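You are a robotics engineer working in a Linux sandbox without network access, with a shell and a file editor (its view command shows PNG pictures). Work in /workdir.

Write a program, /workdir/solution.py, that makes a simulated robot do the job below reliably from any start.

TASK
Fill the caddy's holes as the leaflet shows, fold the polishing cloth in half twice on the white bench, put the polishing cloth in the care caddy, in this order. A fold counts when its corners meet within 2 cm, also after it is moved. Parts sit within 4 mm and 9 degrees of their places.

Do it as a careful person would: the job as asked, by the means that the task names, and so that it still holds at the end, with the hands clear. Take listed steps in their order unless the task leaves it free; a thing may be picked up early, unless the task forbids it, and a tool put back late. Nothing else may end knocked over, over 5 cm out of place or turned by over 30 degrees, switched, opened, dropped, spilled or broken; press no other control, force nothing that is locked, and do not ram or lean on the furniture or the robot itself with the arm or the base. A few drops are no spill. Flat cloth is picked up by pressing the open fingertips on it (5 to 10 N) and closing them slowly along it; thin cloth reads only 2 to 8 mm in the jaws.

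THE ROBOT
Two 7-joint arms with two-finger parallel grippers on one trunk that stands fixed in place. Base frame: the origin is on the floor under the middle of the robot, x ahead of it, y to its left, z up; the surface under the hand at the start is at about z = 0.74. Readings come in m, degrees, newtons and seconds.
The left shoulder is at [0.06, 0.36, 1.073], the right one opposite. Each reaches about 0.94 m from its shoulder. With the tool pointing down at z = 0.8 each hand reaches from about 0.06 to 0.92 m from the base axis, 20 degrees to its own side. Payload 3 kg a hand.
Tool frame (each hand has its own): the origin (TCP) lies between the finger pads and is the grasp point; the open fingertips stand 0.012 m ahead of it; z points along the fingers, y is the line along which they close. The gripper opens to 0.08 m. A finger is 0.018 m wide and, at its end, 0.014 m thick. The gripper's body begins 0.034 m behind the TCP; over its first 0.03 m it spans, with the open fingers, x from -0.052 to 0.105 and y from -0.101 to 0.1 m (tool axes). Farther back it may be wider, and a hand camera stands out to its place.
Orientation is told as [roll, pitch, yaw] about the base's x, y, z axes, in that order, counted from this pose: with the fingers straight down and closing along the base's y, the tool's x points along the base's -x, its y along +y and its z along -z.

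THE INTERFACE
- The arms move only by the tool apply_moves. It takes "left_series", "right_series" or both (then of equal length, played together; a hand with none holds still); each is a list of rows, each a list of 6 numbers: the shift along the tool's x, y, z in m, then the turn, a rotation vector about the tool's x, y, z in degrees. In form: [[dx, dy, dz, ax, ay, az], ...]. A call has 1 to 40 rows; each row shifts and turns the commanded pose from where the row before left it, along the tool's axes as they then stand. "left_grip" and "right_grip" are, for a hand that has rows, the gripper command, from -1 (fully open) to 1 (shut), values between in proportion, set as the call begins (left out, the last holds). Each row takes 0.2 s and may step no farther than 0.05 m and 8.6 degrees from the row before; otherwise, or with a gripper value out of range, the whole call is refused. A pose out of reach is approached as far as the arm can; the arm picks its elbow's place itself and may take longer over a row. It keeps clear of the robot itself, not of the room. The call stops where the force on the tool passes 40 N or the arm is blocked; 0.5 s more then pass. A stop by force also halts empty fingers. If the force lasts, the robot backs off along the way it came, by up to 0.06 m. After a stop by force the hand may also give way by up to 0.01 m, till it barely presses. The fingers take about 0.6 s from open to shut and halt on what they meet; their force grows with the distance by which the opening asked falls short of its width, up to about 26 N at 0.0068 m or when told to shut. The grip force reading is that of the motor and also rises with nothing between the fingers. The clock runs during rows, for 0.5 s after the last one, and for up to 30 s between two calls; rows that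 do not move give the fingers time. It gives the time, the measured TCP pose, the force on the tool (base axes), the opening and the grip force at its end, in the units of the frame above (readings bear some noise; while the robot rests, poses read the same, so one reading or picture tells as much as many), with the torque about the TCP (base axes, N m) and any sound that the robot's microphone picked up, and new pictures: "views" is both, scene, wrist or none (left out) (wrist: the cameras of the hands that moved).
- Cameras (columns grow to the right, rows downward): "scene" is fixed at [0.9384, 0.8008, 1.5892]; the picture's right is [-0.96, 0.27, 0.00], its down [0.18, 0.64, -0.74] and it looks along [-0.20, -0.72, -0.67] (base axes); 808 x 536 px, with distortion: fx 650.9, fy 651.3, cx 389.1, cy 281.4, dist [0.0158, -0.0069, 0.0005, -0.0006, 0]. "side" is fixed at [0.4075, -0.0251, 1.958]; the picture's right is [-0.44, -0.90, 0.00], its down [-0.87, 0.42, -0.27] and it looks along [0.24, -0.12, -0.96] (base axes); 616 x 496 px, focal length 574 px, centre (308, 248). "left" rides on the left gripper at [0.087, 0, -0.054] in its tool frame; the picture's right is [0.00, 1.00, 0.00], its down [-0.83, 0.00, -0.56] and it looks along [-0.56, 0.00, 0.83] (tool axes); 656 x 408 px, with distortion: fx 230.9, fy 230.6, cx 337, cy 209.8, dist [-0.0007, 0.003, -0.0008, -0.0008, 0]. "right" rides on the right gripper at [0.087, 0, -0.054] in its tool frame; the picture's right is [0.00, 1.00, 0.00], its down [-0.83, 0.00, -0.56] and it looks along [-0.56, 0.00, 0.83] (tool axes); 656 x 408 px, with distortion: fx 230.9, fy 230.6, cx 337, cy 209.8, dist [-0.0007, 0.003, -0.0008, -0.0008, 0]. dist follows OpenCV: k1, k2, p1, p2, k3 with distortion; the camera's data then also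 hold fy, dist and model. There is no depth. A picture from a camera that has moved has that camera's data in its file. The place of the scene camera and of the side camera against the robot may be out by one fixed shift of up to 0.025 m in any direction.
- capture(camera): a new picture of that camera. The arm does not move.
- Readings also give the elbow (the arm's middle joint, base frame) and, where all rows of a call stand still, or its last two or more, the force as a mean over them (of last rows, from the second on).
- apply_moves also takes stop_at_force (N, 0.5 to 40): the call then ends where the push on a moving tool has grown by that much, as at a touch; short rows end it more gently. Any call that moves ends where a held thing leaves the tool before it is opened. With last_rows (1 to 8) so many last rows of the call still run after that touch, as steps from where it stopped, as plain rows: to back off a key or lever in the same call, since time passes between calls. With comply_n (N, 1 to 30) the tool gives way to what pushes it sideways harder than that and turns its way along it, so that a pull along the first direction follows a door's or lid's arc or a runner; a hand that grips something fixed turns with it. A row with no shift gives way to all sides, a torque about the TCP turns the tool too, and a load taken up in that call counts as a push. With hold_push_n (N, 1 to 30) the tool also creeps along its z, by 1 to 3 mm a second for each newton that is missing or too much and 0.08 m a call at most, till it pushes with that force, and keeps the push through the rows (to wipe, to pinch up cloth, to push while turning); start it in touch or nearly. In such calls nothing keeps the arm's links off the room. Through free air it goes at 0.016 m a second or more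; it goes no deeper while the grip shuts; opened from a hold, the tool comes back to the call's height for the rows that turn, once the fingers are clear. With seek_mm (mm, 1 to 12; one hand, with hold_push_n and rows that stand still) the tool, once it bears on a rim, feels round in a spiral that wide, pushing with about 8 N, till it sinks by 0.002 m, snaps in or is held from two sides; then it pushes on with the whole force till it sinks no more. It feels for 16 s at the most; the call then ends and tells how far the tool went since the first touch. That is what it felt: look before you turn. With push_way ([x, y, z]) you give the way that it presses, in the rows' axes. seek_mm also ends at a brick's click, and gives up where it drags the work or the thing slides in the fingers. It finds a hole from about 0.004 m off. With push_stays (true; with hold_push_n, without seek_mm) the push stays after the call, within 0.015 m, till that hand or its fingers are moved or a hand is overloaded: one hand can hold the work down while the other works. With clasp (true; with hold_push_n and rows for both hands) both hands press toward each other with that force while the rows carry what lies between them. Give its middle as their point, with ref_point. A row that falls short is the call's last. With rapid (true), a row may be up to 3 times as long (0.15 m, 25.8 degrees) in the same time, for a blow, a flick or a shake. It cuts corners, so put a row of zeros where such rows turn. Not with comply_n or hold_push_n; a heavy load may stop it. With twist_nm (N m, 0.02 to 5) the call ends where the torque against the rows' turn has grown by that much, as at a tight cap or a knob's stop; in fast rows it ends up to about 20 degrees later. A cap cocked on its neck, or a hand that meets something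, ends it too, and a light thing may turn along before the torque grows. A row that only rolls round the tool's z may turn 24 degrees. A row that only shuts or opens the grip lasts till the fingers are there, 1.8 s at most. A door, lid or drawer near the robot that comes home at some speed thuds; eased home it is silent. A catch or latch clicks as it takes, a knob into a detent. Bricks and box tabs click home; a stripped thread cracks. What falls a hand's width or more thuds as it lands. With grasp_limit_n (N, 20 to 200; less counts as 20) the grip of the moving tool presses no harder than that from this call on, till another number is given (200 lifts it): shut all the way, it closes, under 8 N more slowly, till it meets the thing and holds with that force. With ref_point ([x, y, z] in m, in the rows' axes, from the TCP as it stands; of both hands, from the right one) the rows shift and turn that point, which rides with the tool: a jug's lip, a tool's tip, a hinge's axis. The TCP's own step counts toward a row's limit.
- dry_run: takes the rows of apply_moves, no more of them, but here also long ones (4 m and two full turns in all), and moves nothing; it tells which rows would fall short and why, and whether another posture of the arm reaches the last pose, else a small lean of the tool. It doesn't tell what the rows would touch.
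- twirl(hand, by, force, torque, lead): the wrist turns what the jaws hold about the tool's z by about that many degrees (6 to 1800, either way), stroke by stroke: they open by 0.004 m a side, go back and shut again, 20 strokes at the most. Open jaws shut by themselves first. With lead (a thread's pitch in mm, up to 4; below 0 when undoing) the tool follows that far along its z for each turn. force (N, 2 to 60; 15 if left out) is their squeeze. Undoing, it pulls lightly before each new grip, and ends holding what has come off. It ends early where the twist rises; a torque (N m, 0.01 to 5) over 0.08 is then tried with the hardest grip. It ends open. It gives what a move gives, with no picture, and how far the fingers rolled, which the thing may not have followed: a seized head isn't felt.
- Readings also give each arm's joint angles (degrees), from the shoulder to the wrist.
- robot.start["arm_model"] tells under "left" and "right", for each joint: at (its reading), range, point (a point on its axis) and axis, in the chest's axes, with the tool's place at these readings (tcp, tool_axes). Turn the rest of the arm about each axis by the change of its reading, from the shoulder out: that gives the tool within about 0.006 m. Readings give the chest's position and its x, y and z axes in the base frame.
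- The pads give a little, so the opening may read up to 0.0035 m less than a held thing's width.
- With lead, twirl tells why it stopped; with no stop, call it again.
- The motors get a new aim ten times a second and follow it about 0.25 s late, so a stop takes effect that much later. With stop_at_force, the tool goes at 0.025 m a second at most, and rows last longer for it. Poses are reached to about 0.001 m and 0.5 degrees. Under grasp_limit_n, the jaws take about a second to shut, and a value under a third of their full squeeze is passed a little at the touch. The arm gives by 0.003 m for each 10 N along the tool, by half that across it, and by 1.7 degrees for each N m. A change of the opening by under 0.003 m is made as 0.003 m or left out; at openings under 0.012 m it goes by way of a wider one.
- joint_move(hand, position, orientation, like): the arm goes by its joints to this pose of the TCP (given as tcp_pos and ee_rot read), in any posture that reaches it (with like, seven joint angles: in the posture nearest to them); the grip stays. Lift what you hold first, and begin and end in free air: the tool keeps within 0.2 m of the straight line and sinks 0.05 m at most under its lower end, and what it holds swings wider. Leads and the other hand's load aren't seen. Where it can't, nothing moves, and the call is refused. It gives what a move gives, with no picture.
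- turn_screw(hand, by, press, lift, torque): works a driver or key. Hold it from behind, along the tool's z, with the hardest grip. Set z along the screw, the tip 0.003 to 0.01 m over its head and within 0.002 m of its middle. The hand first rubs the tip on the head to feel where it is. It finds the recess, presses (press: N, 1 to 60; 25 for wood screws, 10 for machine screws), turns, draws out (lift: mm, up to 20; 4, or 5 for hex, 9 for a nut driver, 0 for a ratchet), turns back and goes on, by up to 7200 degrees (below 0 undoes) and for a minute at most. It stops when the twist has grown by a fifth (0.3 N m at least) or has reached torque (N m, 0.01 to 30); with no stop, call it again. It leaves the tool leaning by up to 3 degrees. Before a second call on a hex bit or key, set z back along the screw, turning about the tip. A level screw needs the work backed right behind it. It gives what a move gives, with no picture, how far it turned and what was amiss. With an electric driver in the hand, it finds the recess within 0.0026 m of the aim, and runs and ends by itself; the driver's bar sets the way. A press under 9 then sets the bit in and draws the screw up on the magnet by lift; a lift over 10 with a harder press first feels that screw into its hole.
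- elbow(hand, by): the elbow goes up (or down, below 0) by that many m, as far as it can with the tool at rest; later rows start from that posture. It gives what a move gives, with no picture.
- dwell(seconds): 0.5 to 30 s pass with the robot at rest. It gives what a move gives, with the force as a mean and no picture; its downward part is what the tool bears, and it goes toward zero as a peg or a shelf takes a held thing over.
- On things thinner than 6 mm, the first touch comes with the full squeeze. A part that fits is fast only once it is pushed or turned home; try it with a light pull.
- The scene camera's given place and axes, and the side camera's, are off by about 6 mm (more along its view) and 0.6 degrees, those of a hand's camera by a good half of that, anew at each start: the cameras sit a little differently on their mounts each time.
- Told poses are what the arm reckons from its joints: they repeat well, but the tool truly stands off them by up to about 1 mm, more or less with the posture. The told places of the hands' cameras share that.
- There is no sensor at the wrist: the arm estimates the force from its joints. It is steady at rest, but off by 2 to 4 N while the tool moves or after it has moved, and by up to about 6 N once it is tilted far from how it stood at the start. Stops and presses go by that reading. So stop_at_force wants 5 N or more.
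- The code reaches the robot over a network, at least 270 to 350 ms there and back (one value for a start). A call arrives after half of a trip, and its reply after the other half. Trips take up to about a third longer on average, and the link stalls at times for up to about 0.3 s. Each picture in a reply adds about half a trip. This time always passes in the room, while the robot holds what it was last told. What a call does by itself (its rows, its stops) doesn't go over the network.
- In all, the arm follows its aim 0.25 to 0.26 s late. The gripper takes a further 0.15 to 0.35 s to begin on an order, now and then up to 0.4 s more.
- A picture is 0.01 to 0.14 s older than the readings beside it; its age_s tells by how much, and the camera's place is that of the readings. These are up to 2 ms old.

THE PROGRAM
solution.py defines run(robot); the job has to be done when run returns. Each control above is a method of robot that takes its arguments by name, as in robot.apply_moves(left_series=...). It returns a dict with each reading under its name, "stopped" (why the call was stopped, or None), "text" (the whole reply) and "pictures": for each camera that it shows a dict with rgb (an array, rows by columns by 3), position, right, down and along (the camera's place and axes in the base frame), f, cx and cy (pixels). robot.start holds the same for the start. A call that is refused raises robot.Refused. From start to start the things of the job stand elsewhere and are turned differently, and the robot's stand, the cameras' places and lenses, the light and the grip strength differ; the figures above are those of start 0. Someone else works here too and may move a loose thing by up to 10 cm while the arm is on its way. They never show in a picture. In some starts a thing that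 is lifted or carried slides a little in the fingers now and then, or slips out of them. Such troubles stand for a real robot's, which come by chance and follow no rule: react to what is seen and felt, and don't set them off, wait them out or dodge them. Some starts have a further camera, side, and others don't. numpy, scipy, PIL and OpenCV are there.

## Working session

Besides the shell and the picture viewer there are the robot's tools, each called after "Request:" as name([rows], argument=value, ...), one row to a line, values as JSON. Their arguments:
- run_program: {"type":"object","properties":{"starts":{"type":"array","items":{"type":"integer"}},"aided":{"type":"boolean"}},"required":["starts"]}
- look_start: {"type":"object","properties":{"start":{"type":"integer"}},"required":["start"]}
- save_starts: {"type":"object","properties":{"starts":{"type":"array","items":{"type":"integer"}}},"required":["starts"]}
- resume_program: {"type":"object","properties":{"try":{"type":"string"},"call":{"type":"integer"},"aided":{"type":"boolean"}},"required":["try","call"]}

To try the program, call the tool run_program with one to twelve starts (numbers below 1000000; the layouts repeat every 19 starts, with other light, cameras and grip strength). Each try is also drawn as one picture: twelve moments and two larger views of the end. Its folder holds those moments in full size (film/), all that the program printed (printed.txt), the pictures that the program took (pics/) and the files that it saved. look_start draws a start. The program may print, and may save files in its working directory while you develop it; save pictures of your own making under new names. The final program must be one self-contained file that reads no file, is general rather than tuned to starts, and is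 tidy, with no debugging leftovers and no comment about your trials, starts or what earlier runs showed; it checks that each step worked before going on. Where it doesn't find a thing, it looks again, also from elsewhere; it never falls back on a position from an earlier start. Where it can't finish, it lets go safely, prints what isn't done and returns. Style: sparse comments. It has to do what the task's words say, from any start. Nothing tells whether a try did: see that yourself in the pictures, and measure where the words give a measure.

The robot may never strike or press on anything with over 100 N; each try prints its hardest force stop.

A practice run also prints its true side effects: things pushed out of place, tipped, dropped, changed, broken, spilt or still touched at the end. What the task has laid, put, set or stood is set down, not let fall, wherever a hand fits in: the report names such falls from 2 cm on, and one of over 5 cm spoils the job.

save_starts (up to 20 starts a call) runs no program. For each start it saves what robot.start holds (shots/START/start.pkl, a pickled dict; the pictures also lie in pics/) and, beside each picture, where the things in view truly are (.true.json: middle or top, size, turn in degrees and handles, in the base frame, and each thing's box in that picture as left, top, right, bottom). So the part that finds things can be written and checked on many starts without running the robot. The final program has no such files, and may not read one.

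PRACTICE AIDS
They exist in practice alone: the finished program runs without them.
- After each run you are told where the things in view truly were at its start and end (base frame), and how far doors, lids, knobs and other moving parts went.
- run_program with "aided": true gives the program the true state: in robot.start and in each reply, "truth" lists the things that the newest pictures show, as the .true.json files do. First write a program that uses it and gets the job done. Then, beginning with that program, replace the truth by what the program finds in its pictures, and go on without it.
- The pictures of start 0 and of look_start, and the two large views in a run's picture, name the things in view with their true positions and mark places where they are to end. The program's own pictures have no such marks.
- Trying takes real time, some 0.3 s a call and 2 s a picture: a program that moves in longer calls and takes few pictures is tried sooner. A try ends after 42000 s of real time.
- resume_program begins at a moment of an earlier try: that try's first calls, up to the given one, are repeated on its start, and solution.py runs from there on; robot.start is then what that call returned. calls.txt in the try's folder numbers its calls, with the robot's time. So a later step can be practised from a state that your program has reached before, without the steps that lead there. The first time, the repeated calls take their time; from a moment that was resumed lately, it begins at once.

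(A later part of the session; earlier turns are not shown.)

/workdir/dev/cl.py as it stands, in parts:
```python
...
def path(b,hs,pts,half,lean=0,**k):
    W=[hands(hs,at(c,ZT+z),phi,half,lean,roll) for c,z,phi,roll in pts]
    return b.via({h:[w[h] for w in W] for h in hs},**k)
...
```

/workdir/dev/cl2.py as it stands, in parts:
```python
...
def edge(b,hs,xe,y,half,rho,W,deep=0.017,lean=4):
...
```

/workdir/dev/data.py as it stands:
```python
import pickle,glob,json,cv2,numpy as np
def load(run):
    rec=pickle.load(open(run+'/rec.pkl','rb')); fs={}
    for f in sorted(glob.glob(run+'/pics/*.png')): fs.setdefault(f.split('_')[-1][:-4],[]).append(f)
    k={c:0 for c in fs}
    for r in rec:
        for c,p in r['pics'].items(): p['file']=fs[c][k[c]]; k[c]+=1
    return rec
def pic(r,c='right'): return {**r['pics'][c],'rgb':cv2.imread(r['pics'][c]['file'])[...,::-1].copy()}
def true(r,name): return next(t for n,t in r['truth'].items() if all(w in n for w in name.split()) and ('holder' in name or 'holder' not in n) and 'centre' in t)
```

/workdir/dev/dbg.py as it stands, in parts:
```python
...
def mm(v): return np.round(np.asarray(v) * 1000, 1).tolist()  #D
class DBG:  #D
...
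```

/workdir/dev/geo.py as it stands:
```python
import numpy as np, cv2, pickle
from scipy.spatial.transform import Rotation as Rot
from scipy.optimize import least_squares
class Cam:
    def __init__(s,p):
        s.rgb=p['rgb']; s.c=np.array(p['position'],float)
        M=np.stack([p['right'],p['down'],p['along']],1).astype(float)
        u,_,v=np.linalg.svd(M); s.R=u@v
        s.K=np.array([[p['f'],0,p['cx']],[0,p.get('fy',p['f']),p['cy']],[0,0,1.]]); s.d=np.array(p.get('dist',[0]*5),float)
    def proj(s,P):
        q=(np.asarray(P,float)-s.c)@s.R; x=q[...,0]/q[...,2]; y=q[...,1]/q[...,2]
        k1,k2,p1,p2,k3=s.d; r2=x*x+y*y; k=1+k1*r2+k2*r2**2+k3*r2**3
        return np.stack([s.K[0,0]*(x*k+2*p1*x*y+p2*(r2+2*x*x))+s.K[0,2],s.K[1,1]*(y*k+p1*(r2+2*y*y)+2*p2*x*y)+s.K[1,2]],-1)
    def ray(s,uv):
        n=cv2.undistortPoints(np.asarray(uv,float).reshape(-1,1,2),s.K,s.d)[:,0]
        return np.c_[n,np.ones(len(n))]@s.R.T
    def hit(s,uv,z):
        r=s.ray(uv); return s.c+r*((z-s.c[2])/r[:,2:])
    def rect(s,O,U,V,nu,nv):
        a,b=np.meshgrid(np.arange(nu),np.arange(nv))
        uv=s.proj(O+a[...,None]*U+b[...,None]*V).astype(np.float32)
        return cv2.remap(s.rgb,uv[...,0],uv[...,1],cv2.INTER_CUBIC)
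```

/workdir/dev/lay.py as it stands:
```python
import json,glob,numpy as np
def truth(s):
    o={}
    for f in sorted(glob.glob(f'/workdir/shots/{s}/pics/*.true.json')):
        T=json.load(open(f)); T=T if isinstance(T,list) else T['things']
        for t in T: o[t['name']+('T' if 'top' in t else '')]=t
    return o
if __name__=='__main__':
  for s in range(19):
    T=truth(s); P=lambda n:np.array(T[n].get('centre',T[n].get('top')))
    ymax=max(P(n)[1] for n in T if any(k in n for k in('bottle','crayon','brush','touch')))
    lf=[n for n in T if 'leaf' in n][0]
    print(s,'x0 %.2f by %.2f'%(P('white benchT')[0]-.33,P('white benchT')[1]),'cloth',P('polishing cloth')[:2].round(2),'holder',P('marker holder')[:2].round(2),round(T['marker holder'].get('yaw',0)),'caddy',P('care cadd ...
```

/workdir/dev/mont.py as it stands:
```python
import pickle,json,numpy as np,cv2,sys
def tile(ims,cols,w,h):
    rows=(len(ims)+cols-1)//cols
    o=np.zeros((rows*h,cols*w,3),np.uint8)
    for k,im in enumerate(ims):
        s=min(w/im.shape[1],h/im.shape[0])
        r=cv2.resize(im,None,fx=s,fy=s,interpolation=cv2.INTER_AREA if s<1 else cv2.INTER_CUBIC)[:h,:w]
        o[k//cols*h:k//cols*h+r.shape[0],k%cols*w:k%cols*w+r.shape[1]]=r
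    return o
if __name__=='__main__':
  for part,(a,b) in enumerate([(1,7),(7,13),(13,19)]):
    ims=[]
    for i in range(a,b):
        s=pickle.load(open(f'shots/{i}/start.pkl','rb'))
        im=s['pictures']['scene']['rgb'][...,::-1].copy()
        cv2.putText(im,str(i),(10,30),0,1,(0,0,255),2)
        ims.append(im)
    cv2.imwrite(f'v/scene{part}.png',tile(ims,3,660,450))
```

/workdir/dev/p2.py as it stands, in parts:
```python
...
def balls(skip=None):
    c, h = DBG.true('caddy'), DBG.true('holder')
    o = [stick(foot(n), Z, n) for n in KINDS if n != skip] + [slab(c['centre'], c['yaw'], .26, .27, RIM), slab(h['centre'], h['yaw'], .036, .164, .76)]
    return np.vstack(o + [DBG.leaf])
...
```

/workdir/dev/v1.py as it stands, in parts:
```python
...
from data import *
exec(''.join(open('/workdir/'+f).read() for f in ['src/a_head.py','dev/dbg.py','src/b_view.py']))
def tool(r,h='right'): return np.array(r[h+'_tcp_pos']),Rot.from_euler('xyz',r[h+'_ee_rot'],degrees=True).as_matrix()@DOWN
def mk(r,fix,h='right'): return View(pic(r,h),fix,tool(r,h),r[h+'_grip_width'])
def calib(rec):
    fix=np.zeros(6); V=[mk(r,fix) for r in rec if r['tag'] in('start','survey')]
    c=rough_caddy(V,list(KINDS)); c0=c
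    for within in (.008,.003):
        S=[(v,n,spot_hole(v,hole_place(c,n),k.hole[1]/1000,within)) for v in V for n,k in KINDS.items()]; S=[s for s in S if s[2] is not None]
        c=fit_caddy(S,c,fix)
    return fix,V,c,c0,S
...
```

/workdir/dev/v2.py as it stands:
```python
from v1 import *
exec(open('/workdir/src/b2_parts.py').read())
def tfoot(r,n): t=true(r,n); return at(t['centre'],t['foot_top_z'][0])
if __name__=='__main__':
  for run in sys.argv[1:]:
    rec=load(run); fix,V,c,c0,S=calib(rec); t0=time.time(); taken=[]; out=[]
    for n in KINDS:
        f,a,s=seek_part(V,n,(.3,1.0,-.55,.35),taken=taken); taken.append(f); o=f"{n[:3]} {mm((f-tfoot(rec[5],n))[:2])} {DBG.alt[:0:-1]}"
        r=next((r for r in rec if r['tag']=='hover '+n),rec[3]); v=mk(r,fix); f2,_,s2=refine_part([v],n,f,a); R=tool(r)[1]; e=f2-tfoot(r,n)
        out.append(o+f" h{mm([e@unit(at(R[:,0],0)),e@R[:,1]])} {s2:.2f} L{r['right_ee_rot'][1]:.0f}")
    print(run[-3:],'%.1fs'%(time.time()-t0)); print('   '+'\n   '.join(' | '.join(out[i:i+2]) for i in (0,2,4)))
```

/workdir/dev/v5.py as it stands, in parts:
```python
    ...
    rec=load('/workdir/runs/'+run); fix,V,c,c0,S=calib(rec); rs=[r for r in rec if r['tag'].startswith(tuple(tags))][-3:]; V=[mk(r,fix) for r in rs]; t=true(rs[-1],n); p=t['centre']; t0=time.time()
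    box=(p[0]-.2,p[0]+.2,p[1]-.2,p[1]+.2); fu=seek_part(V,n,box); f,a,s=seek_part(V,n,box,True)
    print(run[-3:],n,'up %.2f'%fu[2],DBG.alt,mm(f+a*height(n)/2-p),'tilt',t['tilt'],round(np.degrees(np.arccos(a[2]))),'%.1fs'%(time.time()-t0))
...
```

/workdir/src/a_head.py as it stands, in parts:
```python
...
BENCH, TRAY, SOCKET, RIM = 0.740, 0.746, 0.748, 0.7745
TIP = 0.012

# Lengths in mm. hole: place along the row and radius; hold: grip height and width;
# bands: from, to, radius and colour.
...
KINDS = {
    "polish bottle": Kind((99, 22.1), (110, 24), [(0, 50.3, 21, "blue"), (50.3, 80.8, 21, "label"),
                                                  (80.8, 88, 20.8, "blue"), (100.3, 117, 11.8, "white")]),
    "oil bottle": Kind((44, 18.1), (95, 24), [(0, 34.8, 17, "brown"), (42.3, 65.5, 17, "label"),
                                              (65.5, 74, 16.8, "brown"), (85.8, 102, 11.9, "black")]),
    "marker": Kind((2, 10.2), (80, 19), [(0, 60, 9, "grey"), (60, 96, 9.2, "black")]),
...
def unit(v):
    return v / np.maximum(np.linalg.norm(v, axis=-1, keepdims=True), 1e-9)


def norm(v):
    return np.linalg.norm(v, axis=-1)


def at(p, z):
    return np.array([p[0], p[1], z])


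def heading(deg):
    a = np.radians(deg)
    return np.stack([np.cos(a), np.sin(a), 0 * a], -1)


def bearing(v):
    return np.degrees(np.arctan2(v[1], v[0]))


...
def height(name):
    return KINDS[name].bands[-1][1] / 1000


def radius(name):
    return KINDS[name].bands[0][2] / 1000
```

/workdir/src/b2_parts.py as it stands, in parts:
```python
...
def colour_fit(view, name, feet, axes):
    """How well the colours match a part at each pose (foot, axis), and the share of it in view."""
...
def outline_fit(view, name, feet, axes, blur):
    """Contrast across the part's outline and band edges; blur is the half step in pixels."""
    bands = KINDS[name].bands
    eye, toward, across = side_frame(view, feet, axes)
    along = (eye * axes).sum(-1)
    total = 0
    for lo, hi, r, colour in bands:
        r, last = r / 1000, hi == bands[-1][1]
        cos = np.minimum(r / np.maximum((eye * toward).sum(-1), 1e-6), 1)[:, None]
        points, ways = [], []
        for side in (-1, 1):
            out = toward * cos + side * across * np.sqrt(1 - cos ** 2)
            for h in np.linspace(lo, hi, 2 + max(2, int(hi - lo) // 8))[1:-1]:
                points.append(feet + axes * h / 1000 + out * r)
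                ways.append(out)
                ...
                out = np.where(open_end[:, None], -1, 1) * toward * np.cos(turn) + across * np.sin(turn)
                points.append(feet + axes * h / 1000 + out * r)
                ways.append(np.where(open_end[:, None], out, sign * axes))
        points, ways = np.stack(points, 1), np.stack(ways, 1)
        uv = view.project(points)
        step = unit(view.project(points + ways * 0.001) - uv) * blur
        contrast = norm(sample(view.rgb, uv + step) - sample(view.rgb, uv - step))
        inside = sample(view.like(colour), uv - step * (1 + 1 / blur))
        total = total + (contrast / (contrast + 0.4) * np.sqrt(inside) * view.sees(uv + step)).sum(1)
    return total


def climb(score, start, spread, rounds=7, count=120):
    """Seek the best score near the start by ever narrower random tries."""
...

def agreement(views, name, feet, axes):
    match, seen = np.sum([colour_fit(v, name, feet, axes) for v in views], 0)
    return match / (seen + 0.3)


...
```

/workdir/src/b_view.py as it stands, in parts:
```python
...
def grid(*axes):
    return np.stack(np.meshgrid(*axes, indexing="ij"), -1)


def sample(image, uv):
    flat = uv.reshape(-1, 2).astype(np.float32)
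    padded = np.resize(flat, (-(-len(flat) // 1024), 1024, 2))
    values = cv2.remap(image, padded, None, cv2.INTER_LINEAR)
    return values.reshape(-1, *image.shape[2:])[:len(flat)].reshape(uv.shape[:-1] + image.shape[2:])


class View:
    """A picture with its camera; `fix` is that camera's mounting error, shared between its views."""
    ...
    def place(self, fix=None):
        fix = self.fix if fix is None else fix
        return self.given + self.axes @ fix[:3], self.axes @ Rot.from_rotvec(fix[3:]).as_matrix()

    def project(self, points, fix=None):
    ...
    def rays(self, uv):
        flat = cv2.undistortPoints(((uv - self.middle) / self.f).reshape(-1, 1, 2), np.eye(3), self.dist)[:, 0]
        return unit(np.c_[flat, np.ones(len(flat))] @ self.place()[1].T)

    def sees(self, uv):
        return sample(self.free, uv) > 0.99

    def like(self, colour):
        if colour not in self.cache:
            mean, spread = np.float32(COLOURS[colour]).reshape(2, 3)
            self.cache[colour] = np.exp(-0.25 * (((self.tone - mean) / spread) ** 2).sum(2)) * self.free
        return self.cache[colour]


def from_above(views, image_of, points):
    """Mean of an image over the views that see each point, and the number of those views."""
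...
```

View /workdir/v/a.png

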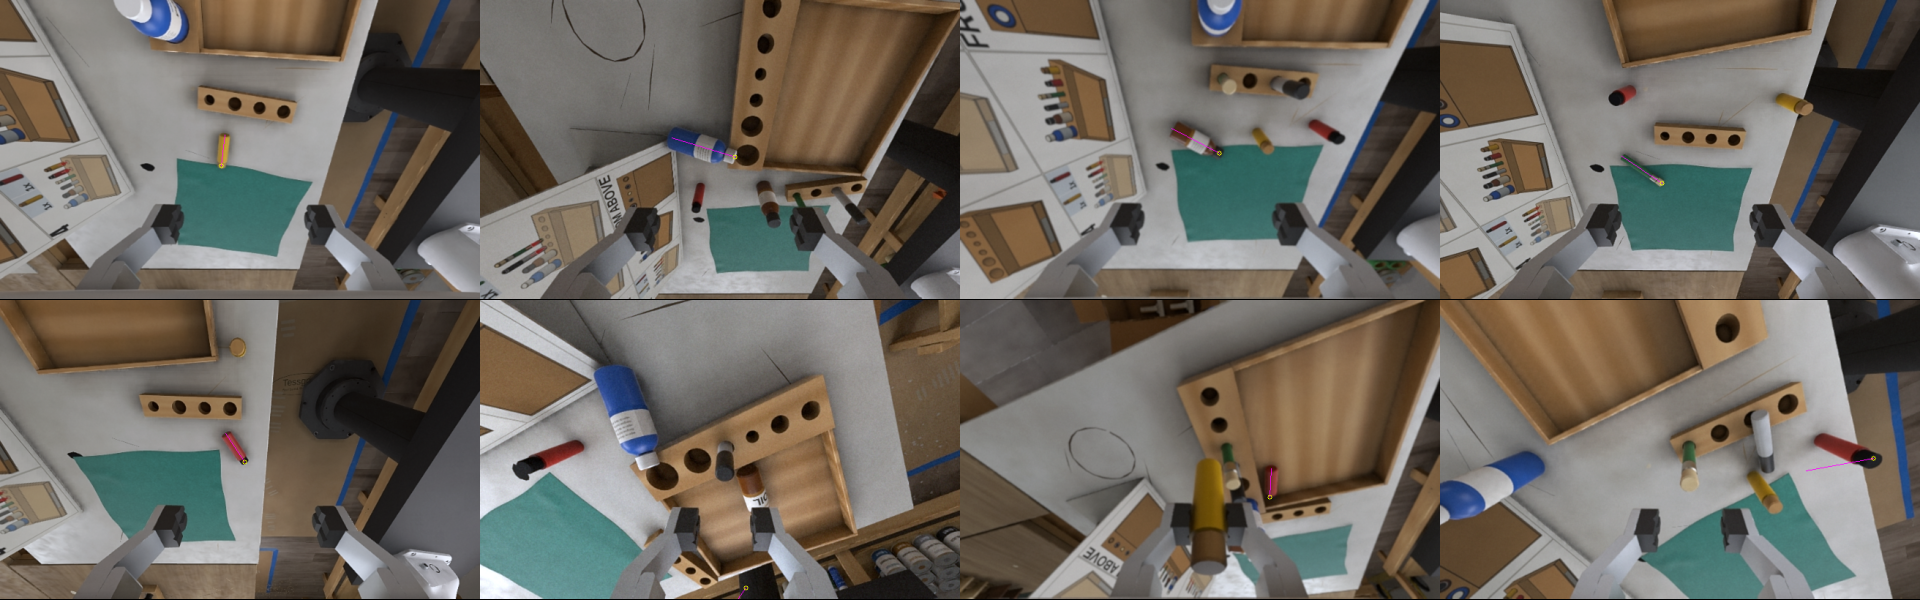

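```bash
cd /workdir; python - <<'E'
s=open('src/b2_parts.py').read()
s=s.replace('''        total = total + (contrast / (contrast + 0.4) * np.sqrt(inside) * view.sees(uv + step)).sum(1)
    return total''','''        total = total + (contrast / (contrast + 0.4) * np.sqrt(inside) * view.sees(uv + step)).sum(1)
        count += uv.shape[1]
    return total / count''').replace("    total = 0\n    for lo","    total = count = 0\n    for lo")
a=s.index('def agreement'); 
s=s[:a]+'''def agreement(views, name, feet, axes, outlined=True):
    match, seen = np.sum([colour_fit(v, name, feet, axes) for v in views], 0)
    if outlined:
        match = 0.5 * match + sum(outline_fit(v, name, feet, axes, 1.5) for v in views)
    return match / (seen + 0.3)


def refine_part(views, name, foot, axis, within=0.004):
    """Best pose near the given one, and how well it agrees with the views."""
    upright = axis[2] > 0.99
    half = height(name) / 2
    side = X if upright else unit(np.cross(Z, axis))

    def poses(x):
        if upright:
            return np.c_[x, np.full(len(x), foot[2])], np.tile(Z, (len(x), 1))
        axes = unit(axis + (side * x[:, 3:4] + np.cross(axis, side) * x[:, 4:5]) / half)
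        return x[:, :3] - axes * half, axes

    def score(x, scale):
        feet, axes = poses(x)
        sunk = np.maximum(BENCH + radius(name) * norm(axes[:, :2]) - np.minimum(feet[:, 2], (feet + axes * half)[:, 2]), 0)
        return sum(outline_fit(v, name, feet, axes, max(1.0, 0.7 * within * scale * v.f[0] / norm(v.given - foot)))
                   + 0.2 * scale * colour_fit(v, name, feet, axes)[0] for v in views) - 50 * sunk

    start = foot[:2] if upright else np.r_[foot + axis * half, 0, 0]
    feet, axes = poses(climb(score, start, within, *((7, 60) if upright else (9, 250)))[None])
    quality = agreement(views, name, feet, axes)[0]
    axis = unit(at(axes[0], 0)) if abs(axes[0, 2]) < 0.14 else axes[0]
    return feet[0] + (axes[0] - axis) * half, axis, quality


def seek_part(views, name, box, lying=False, taken=np.zeros((0, 4))):
    """Best pose of a part within the box (x0, x1, y0, y1) that is not inside the taken balls."""
    step = 0.006 if lying else 0.004
    spots = grid(np.arange(box[0], box[1], step), np.arange(box[2], box[3], step), [0.0]).reshape(-1, 3)
    lo, hi, _, colour = KINDS[name].bands[int(name == "marker")]
    band = (lo + hi) / 2000
    if lying:
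        levels = [spots + Z * (BENCH + radius(name) + dz) for dz in (0.0, 0.012, 0.03)]
        middles = np.vstack([s[np.argsort(from_above(views, lambda v: v.like(colour), s)[0])[-120:]] for s in levels])
        ways = unit(np.vstack([heading(np.arange(0, 360, 10.0)) + Z * rise for rise in (0, -0.28, 0.28)]))
        axes = np.tile(ways, (len(middles), 1))
        feet = np.repeat(middles, len(ways), 0) - axes * band
        keep = np.minimum(feet[:, 2], feet[:, 2] + axes[:, 2] * height(name)) > BENCH + radius(name) - 0.008
    else:
        feet = spots + Z * (TRAY if name in ("marker", "brush") else BENCH)
        axes = np.tile(Z, (len(feet), 1))
        keep = from_above(views, lambda v: v.like(colour), feet + Z * band)[0] > 0.1
    for ball in taken:
        keep &= norm(feet + axes * band - ball[:3]) > ball[3] + 0.005
    feet, axes = feet[keep], axes[keep]
    if not len(feet):
        return None, None, 0.0
    best = np.argsort(agreement(views, name, feet, axes, outlined=False))[-1500:]
    feet, axes = feet[best], axes[best]
    scores = agreement(views, name, feet, axes)
    found = []
    for _ in range(4):
        i = scores.argmax()
        found.append(refine_part(views, name, feet[i], axes[i], step * 0.8))
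        scores[(norm(feet - feet[i]) < 0.02) & (axes @ axes[i] > 0.9)] = -1
    DBG.alt = sorted(round(float(f[2]), 2) for f in found)  #D
    return max(found, key=lambda f: f[2])


def part_balls(name, foot, axis):
    return np.array([[*(foot + axis * h / 1000), r / 1000] for lo, hi, r, _ in KINDS[name].bands
                     for h in np.linspace(lo + min(r, 4), hi - 0.6 * r, 1 + int((hi - lo) / 8))])


def slab_balls(middle, a, b, r=0.002):
    u, v = (np.linspace(-1, 1, int(norm(side) / 0.007) + 2) for side in (a, b))
    points = middle + grid(u, v).reshape(-1, 2) @ [a, b]
    return np.c_[points, np.full(len(points), r)]


def find_leaflet(views):
    """Balls covering the leaflet's sloping face, from features matched between the views."""
    sift, matcher, marks, points = cv2.SIFT_create(contrastThreshold=0.02), cv2.BFMatcher(), [], []
    for view in views:
        grey = np.uint8(np.clip(view.rgb.mean(2) * 170, 0, 255))
        keys, codes = sift.detectAndCompute(grey, np.uint8(view.free))
        marks.append((view.place()[0], view.rays(np.array([k.pt for k in keys])), codes))
    for i, (a, rays_a, codes_a) in enumerate(marks):
        for b, rays_b, codes_b in marks[:i]:
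            for m, second in matcher.knnMatch(codes_a, codes_b, k=2):
                u, v = rays_a[m.queryIdx], rays_b[m.trainIdx]
                if m.distance < 0.85 * second.distance and u @ v < 0.995:
                    s, t = np.linalg.lstsq(np.c_[u, -v], b - a, rcond=None)[0]
                    if min(s, t) > 0.05 and norm(a + s * u - b - t * v) < 0.003:
                        points.append(a + s * u)
    points = np.reshape(points, (-1, 3))
    points = points[(abs(points - [0.95, 0, 0.885]) < [0.3, 0.55, 0.125]).all(1)]
    best = []
    for yaw in np.arange(-30, 30.1, 1.0):
        feet = points @ heading(yaw) - (points[:, 2] - BENCH) * LEAFLET_SLOPE
        for foot in feet:
            best = max(best, points[abs(feet - foot) < 0.004], key=len)
            if len(best) == (abs(feet - foot) < 0.004).sum():
                ahead, offset = heading(yaw), foot
    if len(best) < 12:
        return None
    left = np.cross(Z, ahead)
    lo, hi = np.percentile(best @ left, [3, 97])
    DBG.leaf = (len(best), len(points), bearing(ahead), ahead * offset + left * (lo + hi) / 2, hi - lo, np.linalg.lstsq(np.c_[best[:, 2], best @ left, np.ones(len(best))], best @ ahead, rcond=None)[0][0])  #D
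    rise = (ahead * LEAFLET_SLOPE + Z) * 0.1325
    return slab_balls(at(ahead * offset + left * (lo + hi) / 2, BENCH) + rise, rise, left * max(0.43 - (hi - lo) / 2, 0.23), 0.004)


def find_edge(views, around):
    """x of the white bench's near edge at y = 0, and its slope."""
    xs, ys = np.arange(0.17, 0.66, 0.001), np.arange(-0.25, 0.25, 0.01) + around
    points, found = grid(xs, ys, [BENCH])[:, :, 0], []
    for view in views:
        uv = view.project(points)
        light = sample(view.rgb, uv).min(2)
        step = np.roll(light, -2, 0) - np.roll(light, 2, 0)
        lit = ndimage.minimum_filter1d(sample(view.like("white"), uv), 9, axis=0)
        for j, y in enumerate(ys):
            peaks = np.flatnonzero((step[:, j] > 0.15) & (np.roll(lit[:, j], -9) > 0.4) & np.roll(view.sees(uv[:, j]), 6)
                                   & (step[:, j] == ndimage.maximum_filter1d(step[:, j], 11)))
            found += [(xs[i - 4:i + 5] @ step[i - 4:i + 5, j] / step[i - 4:i + 5, j].sum(), y) for i in peaks if 4 < i < len(xs) - 12]
    found = np.reshape(found, (-1, 2))
    close = max((found[abs(found[:, 0] - x) < 0.004] for x in found[:, 0]), key=len, default=[])
    return np.median(close[:, 0]) if len(close) >= 12 else None
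'''
s=s.replace('''"""x of the white bench's near edge at y = 0, and its slope."""''','''"""x of the white bench's near edge."""''')
open('src/b2_parts.py','w').write(s)
s=open('src/a_head.py').read()
s=s.replace("TIP = 0.012\n","TIP = 0.012\nLEAFLET_SLOPE = 0.70\n"); open('src/a_head.py','w').write(s)
s=open('dev/v5.py').read()
s=s.replace("fu=seek_part(V,n,box); f,a,s=seek_part(V,n,box,True)","tk=np.vstack([part_balls(m,tfoot(rs[-1],m),Z) for m in KINDS if m!=n]); fu=seek_part(V,n,box,False,tk); f,a,s=seek_part(V,n,box,True,tk)"); open('dev/v5.py','w').write(s)
s=open('dev/v2.py').read()
s=s.replace("taken=[]","taken=np.zeros((0,4))").replace("taken.append(f)","taken=np.vstack([taken,part_balls(n,f,a)])"); open('dev/v2.py','w').write(s)
E
cat > dev/v6.py <<'E'
from v2 import *
for run in sys.argv[1:]:
    rec=load(run); fix,V,c,c0,S=calib(rec); t0=time.time(); b=find_leaflet(V); t1=time.time(); T=rec[-1]['truth']; lf=[t for n,t in T.items() if 'leaf' in n]
    xe=find_edge(V,0)
    print(run[-3:],b is not None and [np.round(x,3).tolist() for x in DBG.leaf],lf and (np.round(lf[0]['centre']-heading(lf[0]['yaw']+90)*.0965,3)[:2],lf[0]['yaw']+90),'%.1fs'%(t1-t0),'edge',xe and mm(xe-T['white benchT']['top'][0]+.36))
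E
python dev/v5.py & python dev/v6.py runs/020_start20* runs/019_start19[1238]; wait;  python dev/v2.py runs/020_start20[25] runs/019_start193
```

```text
203 yellow crayon up 0.32 [0.57, 0.59, 0.73, 0.78] [-0.5, 0.5, 0.4] tilt 90 90 1.6s
204 polish bottle up 0.34 [0.53, 0.66, 0.81, 0.86] [0.0, -0.4, 0.4] tilt 74 75 2.3s
205 oil bottle up 0.23 [0.33, 0.36, 0.63, 0.64] [0.3, 0.2, 0.0] tilt 90 90 2.1s
207 brush up 0.22 [0.5, 0.52, 0.71, 0.75] [-0.6, -0.3, -1.1] tilt 89 90 1.4s
208 red crayon up 0.33 [0.6, 0.6, 0.8, 0.84] [-0.3, 0.5, 0.2] tilt 90 90 1.4s
204 oil bottle up 0.25 [0.21, 0.27, 0.37, 0.41] [-172.8, 115.1, 21.8] tilt 90 68 2.2s
205 red crayon up 0.24 [0.44, 0.45, 0.56, 0.56] [0.3, 1.4, -0.7] tilt 90 90 1.6s
197 marker up 0.46 [0.38, 0.41, 0.48, 0.49] [-77.0, 83.3, 10.5] tilt 109 112 1.7s
200 [256, 467, -2.0, [0.826, -0.16, 0.0], 0.37, 0.65] (array([ 0.841, -0.167]), -2.0) 1.5s edge 11.4
201 [231, 415, 0.0, [0.806, -0.071, 0.0], 0.374, 0.627] (array([ 0.822, -0.076]), 0.0) 1.1s edge 11.0
202 [374, 651, 9.0, [0.75, -0.185, 0.0], 0.361, 0.646] (array([ 0.765, -0.194]), 10.0) 1.4s edge 14.3
203 [173, 387, 7.0, [0.911, -0.052, 0.0], 0.314, 0.612] (array([ 0.924, -0.044]), 7.0) 1.1s edge 10.7
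204 [128, 342, -6.0, [0.882, 0.005, -0.0], 0.277, 0.638] (array([0.897, 0.022]), -5.0) 1.2s edge 11.1
205 [171, 460, 0.0, [0.79, 0.022, 0.0], 0.281, 0.638] (array([0.803, 0.009]), 1.0) 1.1s edge 12.0
206 [77, 230, -6.0, [0.94, 0.126, -0.0], 0.321, 0.63] (array([0.956, 0.14 ]), -5.0) 0.8s edge 9.8
207 [230, 409, -3.0, [0.802, 0.065, -0.0], 0.235, 0.636] (array([0.815, 0.061]), -2.0) 1.0s edge 11.2
208 [137, 251, 5.0, [0.959, -0.082, 0.0], 0.22, 0.606] (array([ 0.974, -0.101]), 4.0) 0.8s edge 10.1
191 [174, 284, -4.0, [0.824, -0.017, -0.0], 0.311, 0.608] (array([ 0.838, -0.013]), -4.0) 0.9s edge 12.1
192 [232, 500, -5.0, [0.79, 0.031, -0.0], 0.315, 0.655] (array([0.807, 0.035]), -4.0) 1.2s edge 10.1
193 [198, 350, -2.0, [0.842, -0.005, -0.0], 0.306, 0.611] (array([ 0.858, -0.001]), -1.0) 1.0s edge 10.8
198 [131, 302, -10.0, [0.842, 0.062, -0.0], 0.301, 0.616] (array([0.862, 0.09 ]), -9.0) 0.9s edge 10.3
202 8.1s
   pol [-0.0, -0.6] [0.75, 0.43, 0.28] h[0.7, 1.2] 0.56 L-0 | oil [0.4, -0.8] [0.69, 0.27, 0.27] h[0.1, 1.9] 0.55 L-12
   mar [0.9, -0.0] [0.56, 0.34, 0.3] h[0.4, 0.6] 0.42 L-12 | bru [0.5, -0.6] [0.64, 0.38, 0.36] h[0.3, 1.1] 0.60 L12
   red [0.1, -0.0] [0.76, 0.45, 0.19] h[-0.1, 0.1] 0.63 L36 | yel [0.3, 0.3] [0.67, 0.33, 0.33] h[0.4, 0.5] 0.58 L-0
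205 7.9s
   pol [-0.8, -0.6] [0.73, 0.49, 0.29] h[-1.4, 0.4] 0.55 L0 | oil [0.3, -0.8] [0.7, 0.29, 0.29] h[-1.5, 0.6] 0.59 L-12
   mar [0.3, -0.2] [0.6, 0.35, 0.31] h[-0.1, 0.8] 0.44 L12 | bru [-0.1, -0.6] [0.64, 0.51, 0.4] h[-0.7, 0.6] 0.46 L24
   red [0.0, 0.3] [0.67, 0.32, 0.18] h[-1.1, 0.3] 0.56 L36 | yel [-0.2, -0.3] [0.64, 0.33, 0.33] h[-0.8, 0.4] 0.58 L0
193 7.7s
   pol [-0.5, -1.3] [0.78, 0.6, 0.51] h[-1.3, 0.7] 0.73 L0 | oil [-1.2, -0.5] [0.58, 0.31, 0.24] h[-1.9, 0.1] 0.56 L-24
   mar [0.6, -1.1] [0.68, 0.36, 0.33] h[-0.2, -0.9] 0.55 L0 | bru [-0.6, -0.9] [0.66, 0.18, 0.15] h[0.9, 0.2] 0.52 L-12
   red [0.7, -0.4] [0.83, 0.48, 0.32] h[-0.6, 1.1] 0.62 L36 | yel [-0.0, -1.7] [0.82, 0.31, 0.31] h[-1.8, -0.1] 0.68 L-12
```

```bash
cd /workdir; sed -i 's/LEAFLET_SLOPE = 0.70/LEAFLET_SLOPE = 0.635/' src/a_head.py; cat dev/edge.py | head -20; cat > /tmp/e.py <<'E'
import sys; sys.path.insert(0,'/workdir/dev')
from v2 import *
o=[]
for run in ('020_start200','020_start202'):
    rec=load('/workdir/runs/'+run); fix,V,c,c0,S=calib(rec); x0=rec[0]['truth']['white benchT']['top'][0]-.36
    for v in V:
        P=grid(np.arange(-.03,.04,.00025)+x0,np.arange(-.2,0,.0013),[BENCH])[:,:,0]; im=np.uint8(np.clip(sample(v.rgb,v.project(P))[...,::-1]*170,0,255)).copy()
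        for k in (120,160): im[k,:30]=(0,0,255)
        o.append(im)
cv2.imwrite('/workdir/v/a.png',np.hstack(o))
E
python /tmp/e.py
```

```text
import sys,pickle,numpy as np,cv2
sys.path.insert(0,'dev')
from geo import Cam
from lay import truth
for s in (1,6,9,12,16,18,3,17):
    S=pickle.load(open(f'shots/{s}/start.pkl','rb')); T=truth(s); C=np.array(T['polishing cloth']['own_corners']); c=C.mean(0)
    for k in ('scene','left'):
        cam=Cam(S['pictures'][k])
        im=cam.rect(c-np.array([.35,.25,0]),np.array([.0005,0,0]),np.array([0,.0005,0]),1200,1000).astype(float)
        g=(im[...,1]-im[...,0])/(im.sum(2)+1); th=np.median(g[450:550,650:750])*0.5
        m=(cv2.GaussianBlur(g,(0,0),1.5)>th).astype(np.uint8)
        ct=max(cv2.findContours(m,cv2.RETR_EXTERNAL,cv2.CHAIN_APPROX_NONE)[0],key=cv2.contourArea)[:,0]*0.0005+c[:2]-[.35,.25]
        K=np.array([ct[np.argmax(ct@(q-c)[:2])] for q in C]); x0=T['white benchT']['top'][0]
        o=[]
        for i in (0,1):
            v=int((K[i,1]-c[1]+.25)/.0005); u=int((K[i,0]-c[0]+.35)/.0005)
            p=cv2.GaussianBlur(im[v-20:v+20,:u-20,2].mean(0)[None],(0,0),2)[0]; j=np.argmax(np.diff(p))
            o.append((j+.5)*.0005+c[0]-.35-K[i,0]+C[i,0]-x0)
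        print(s,k,np.round(o,4),x0,np.round((K-C[:,:2])[:2].ravel(),3))
```

View /workdir/v/a.png

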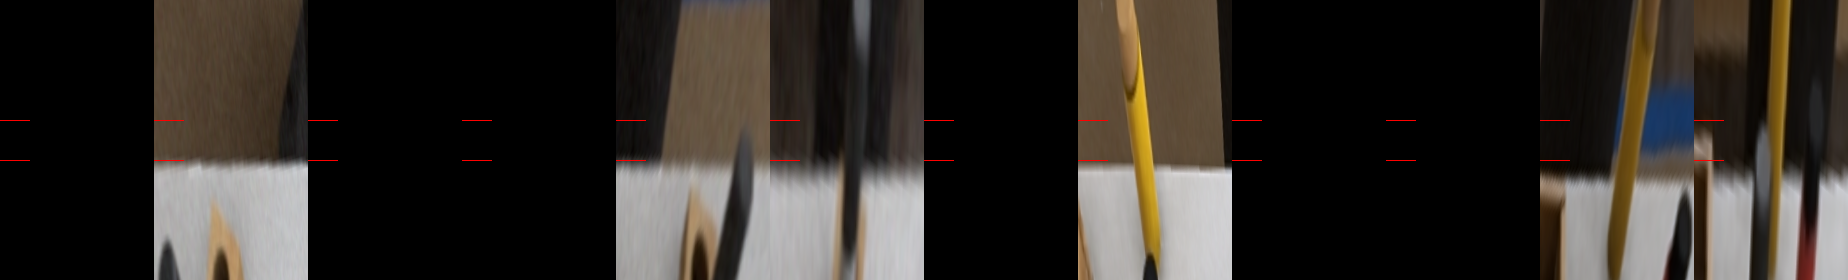

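```bash
cd /workdir; python dev/edge.py 2>&1 | cut -c1-100; cat > /tmp/e.py <<'E'
import sys; sys.path.insert(0,'/workdir/dev')
from v2 import *
o=[]
for run in ('020_start200','020_start203'):
    rec=load('/workdir/runs/'+run); fix,V,c,c0,S=calib(rec); x0=rec[0]['truth']['white benchT']['top'][0]-.36
    V=[V[1],V[4],mk(rec[0],np.zeros(6),'left'),View(pic(rec[0],'scene'),np.zeros(6))]
    for v in V:
        P=grid(np.arange(-.03,.04,.00025)+x0,np.arange(-.5,.5,.0043),[BENCH])[:,:,0]; im=np.uint8(np.clip(sample(v.rgb,v.project(P))[...,::-1]*170,0,255)).copy()
        for k in (120,160): im[k,::3]=(0,0,255)
        o.append(im); print(v.given)
cv2.imwrite('/workdir/v/a.png',np.hstack(o))
E
python /tmp/e.py
```

```text
1 scene [-0.3547 -0.3537] 0.71 [-0.001  0.002 -0.002  0.008]
1 left [-0.5072 -0.5357] 0.71 [ 0.052 -0.009  0.08  -0.005]
6 scene [-0.3518 -0.3522] 0.76 [-0.021 -0.004 -0.023 -0.007]
6 left [-0.4808 -0.2942] 0.76 [ 0.    -0.005  0.001 -0.002]
9 scene [-0.3578 -0.3592] 0.76 [ 0.    -0.019  0.001 -0.019]
9 left [-0.5423 -0.5013] 0.76 [0.056 0.005 0.015 0.008]
12 scene [-0.3528 -0.3518] 0.66 [-0.009  0.002 -0.012  0.001]
12 left [-0.6133 -0.6168] 0.66 [ 0.101 -0.009  0.104 -0.003]
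16 scene [-0.3542 -0.3568] 0.86 [-0.003 -0.013 -0.001 -0.022]
16 left [-0.3587 -0.3598] 0.86 [-0.    -0.004  0.    -0.   ]
18 scene [-0.3608 -0.3628] 0.86 [0.004 0.003 0.003 0.002]
18 left [-0.3543 -0.3548] 0.86 [-0.003 -0.003 -0.002  0.002]
3 scene [-0.3613 -0.3568] 0.76 [0.018 0.078 0.015 0.069]
3 left [-0.5212 -0.5438] 0.76 [ 0.035 -0.009  0.058 -0.006]
17 scene [-0.3562 -0.3578] 0.71 [ 0.026 -0.011  0.027 -0.011]
17 left [-0.4928 -0.4898] 0.71 [0.005 0.001 0.002 0.005]
[0.5857 0.055  1.0993]
[ 0.6594 -0.3411  1.1008]
[0.4791 0.1127 1.0472]
[ 1.1483 -0.4192  1.7712]
[0.5857 0.054  1.1005]
[ 0.6606 -0.3408  1.1006]
[0.5274 0.2792 1.0357]
[ 0.2342 -1.4338  1.815 ]
```

View /workdir/v/a.png

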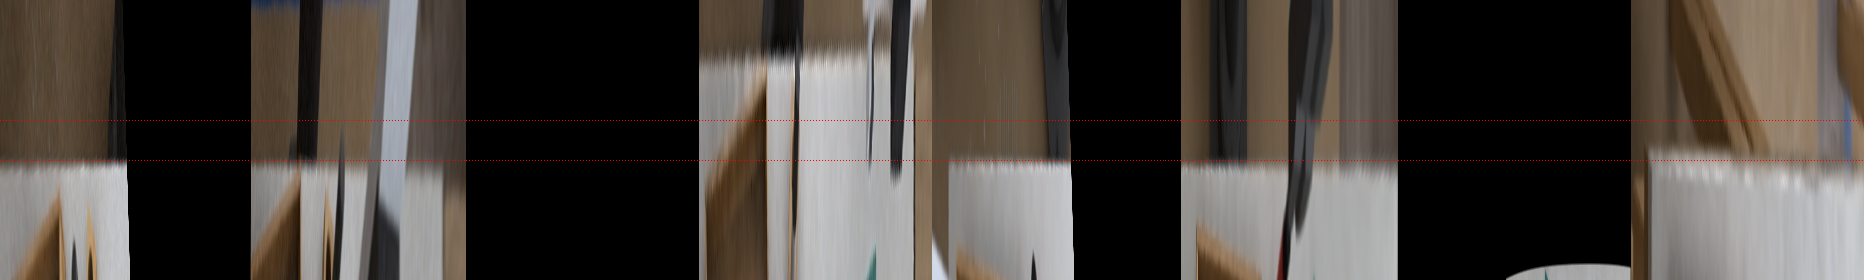

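```bash
cd /workdir
python dev/v1.py runs/020_start20* | cut -c1-120; python -c "
import pickle
for s in (0,5,9,14):
  S=pickle.load(open(f'shots/{s}/start.pkl','rb')); print(S['arm_model']['left']['range'][-1],S['chest position'],S['arm_model']['left']['point'][1],S['left_ee_rot'])"
```

```text
200 [2.0, 4.0] [0.1, 0.3] 0.5 35 rms 0.34 [0.2, 1.0, -6.8, 0.2, -0.3, 2.0] 4.3s
     [[0.2, 0.3], [0.1, -0.5], [-0.4, -0.5], [0.1, -0.5], [1.1, 1.3], [2.0, 1.9]]
201 [-1.0, 2.0] [-1.3, 0.4] -0.1 30 rms 0.47 [-0.4, 1.1, 4.0, -3.3, 3.2, 0.5] 4.5s
     [[1.3, -0.4], [1.0, -0.7], [0.0, -0.0], [0.9, -0.7], [1.6, -0.8], [1.7, -0.6]]
202 [4.0, 1.0] [-0.3, 0.2] -0.1 30 rms 0.45 [1.4, -1.2, -5.1, 4.0, -0.8, 2.0] 4.1s
     [[1.0, -0.3], [-0.1, -0.8], [-0.2, -0.4], [0.8, -0.7], [1.0, 0.5], [-0.0, -0.5]]
203 [3.0, 3.0] [0.1, 1.1] 0.5 36 rms 0.20 [1.9, -0.8, -7.0, 6.6, 1.4, -5.5] 4.2s
     [[0.8, -0.1], [0.5, -0.3], [0.1, -0.4], [0.5, -0.1], [0.6, -0.2]]
204 [3.0, 1.0] [0.1, 0.6] 0.0 36 rms 0.31 [1.2, -0.6, 1.2, 3.6, 0.4, 0.3] 4.0s
     [[-0.5, -0.1], [-0.5, 0.1], [-0.0, 0.3], None, [0.4, 0.2]]
205 [0.0, 4.0] [-0.4, 0.4] -0.1 36 rms 0.16 [-0.1, 3.3, 0.7, 7.1, -3.5, 1.7] 4.3s
     [[-0.6, -0.3], [-0.3, 0.6], [0.4, -0.1], [0.5, 1.5]]
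206 [0.0, 0.0] [-0.8, 0.8] -0.1 36 rms 0.31 [-1.2, -0.1, -1.3, 1.5, -3.6, 3.9] 4.3s
     []
207 [0.0, 2.0] [-1.1, 0.8] 0.0 28 rms 0.61 [2.6, -0.2, 0.8, -1.0, -5.2, -5.0] 4.1s
     [[0.5, -0.4], [1.2, -0.6], [0.3, -0.6], [0.2, 0.3], [0.5, 0.2]]
208 [-1.0, 0.0] [-0.3, -0.1] 0.2 28 rms 0.44 [-1.8, -1.0, -1.4, -3.6, 2.1, -4.3] 4.1s
     [[1.5, 0.0], [1.7, 0.4], [-0.5, 0.6], [-0.0, -0.2], [0.9, 0.5]]
[-209.0, 119.0] [0.0001, -0.0, 1.0728] [0.06, 0.36, 0.0] [0.0, 0.0, 0.0]
[-209.0, 119.0] [0.0002, -0.0, 1.073] [0.06, 0.36, 0.0] [0.0, -0.1, 0.0]
[-209.0, 119.0] [0.0001, -0.0001, 1.0732] [0.06, 0.36, 0.0] [0.0, 0.0, 0.0]
[-209.0, 119.0] [-0.0, 0.0, 1.0729] [0.06, 0.36, 0.0] [0.0, 0.1, 0.0]
```

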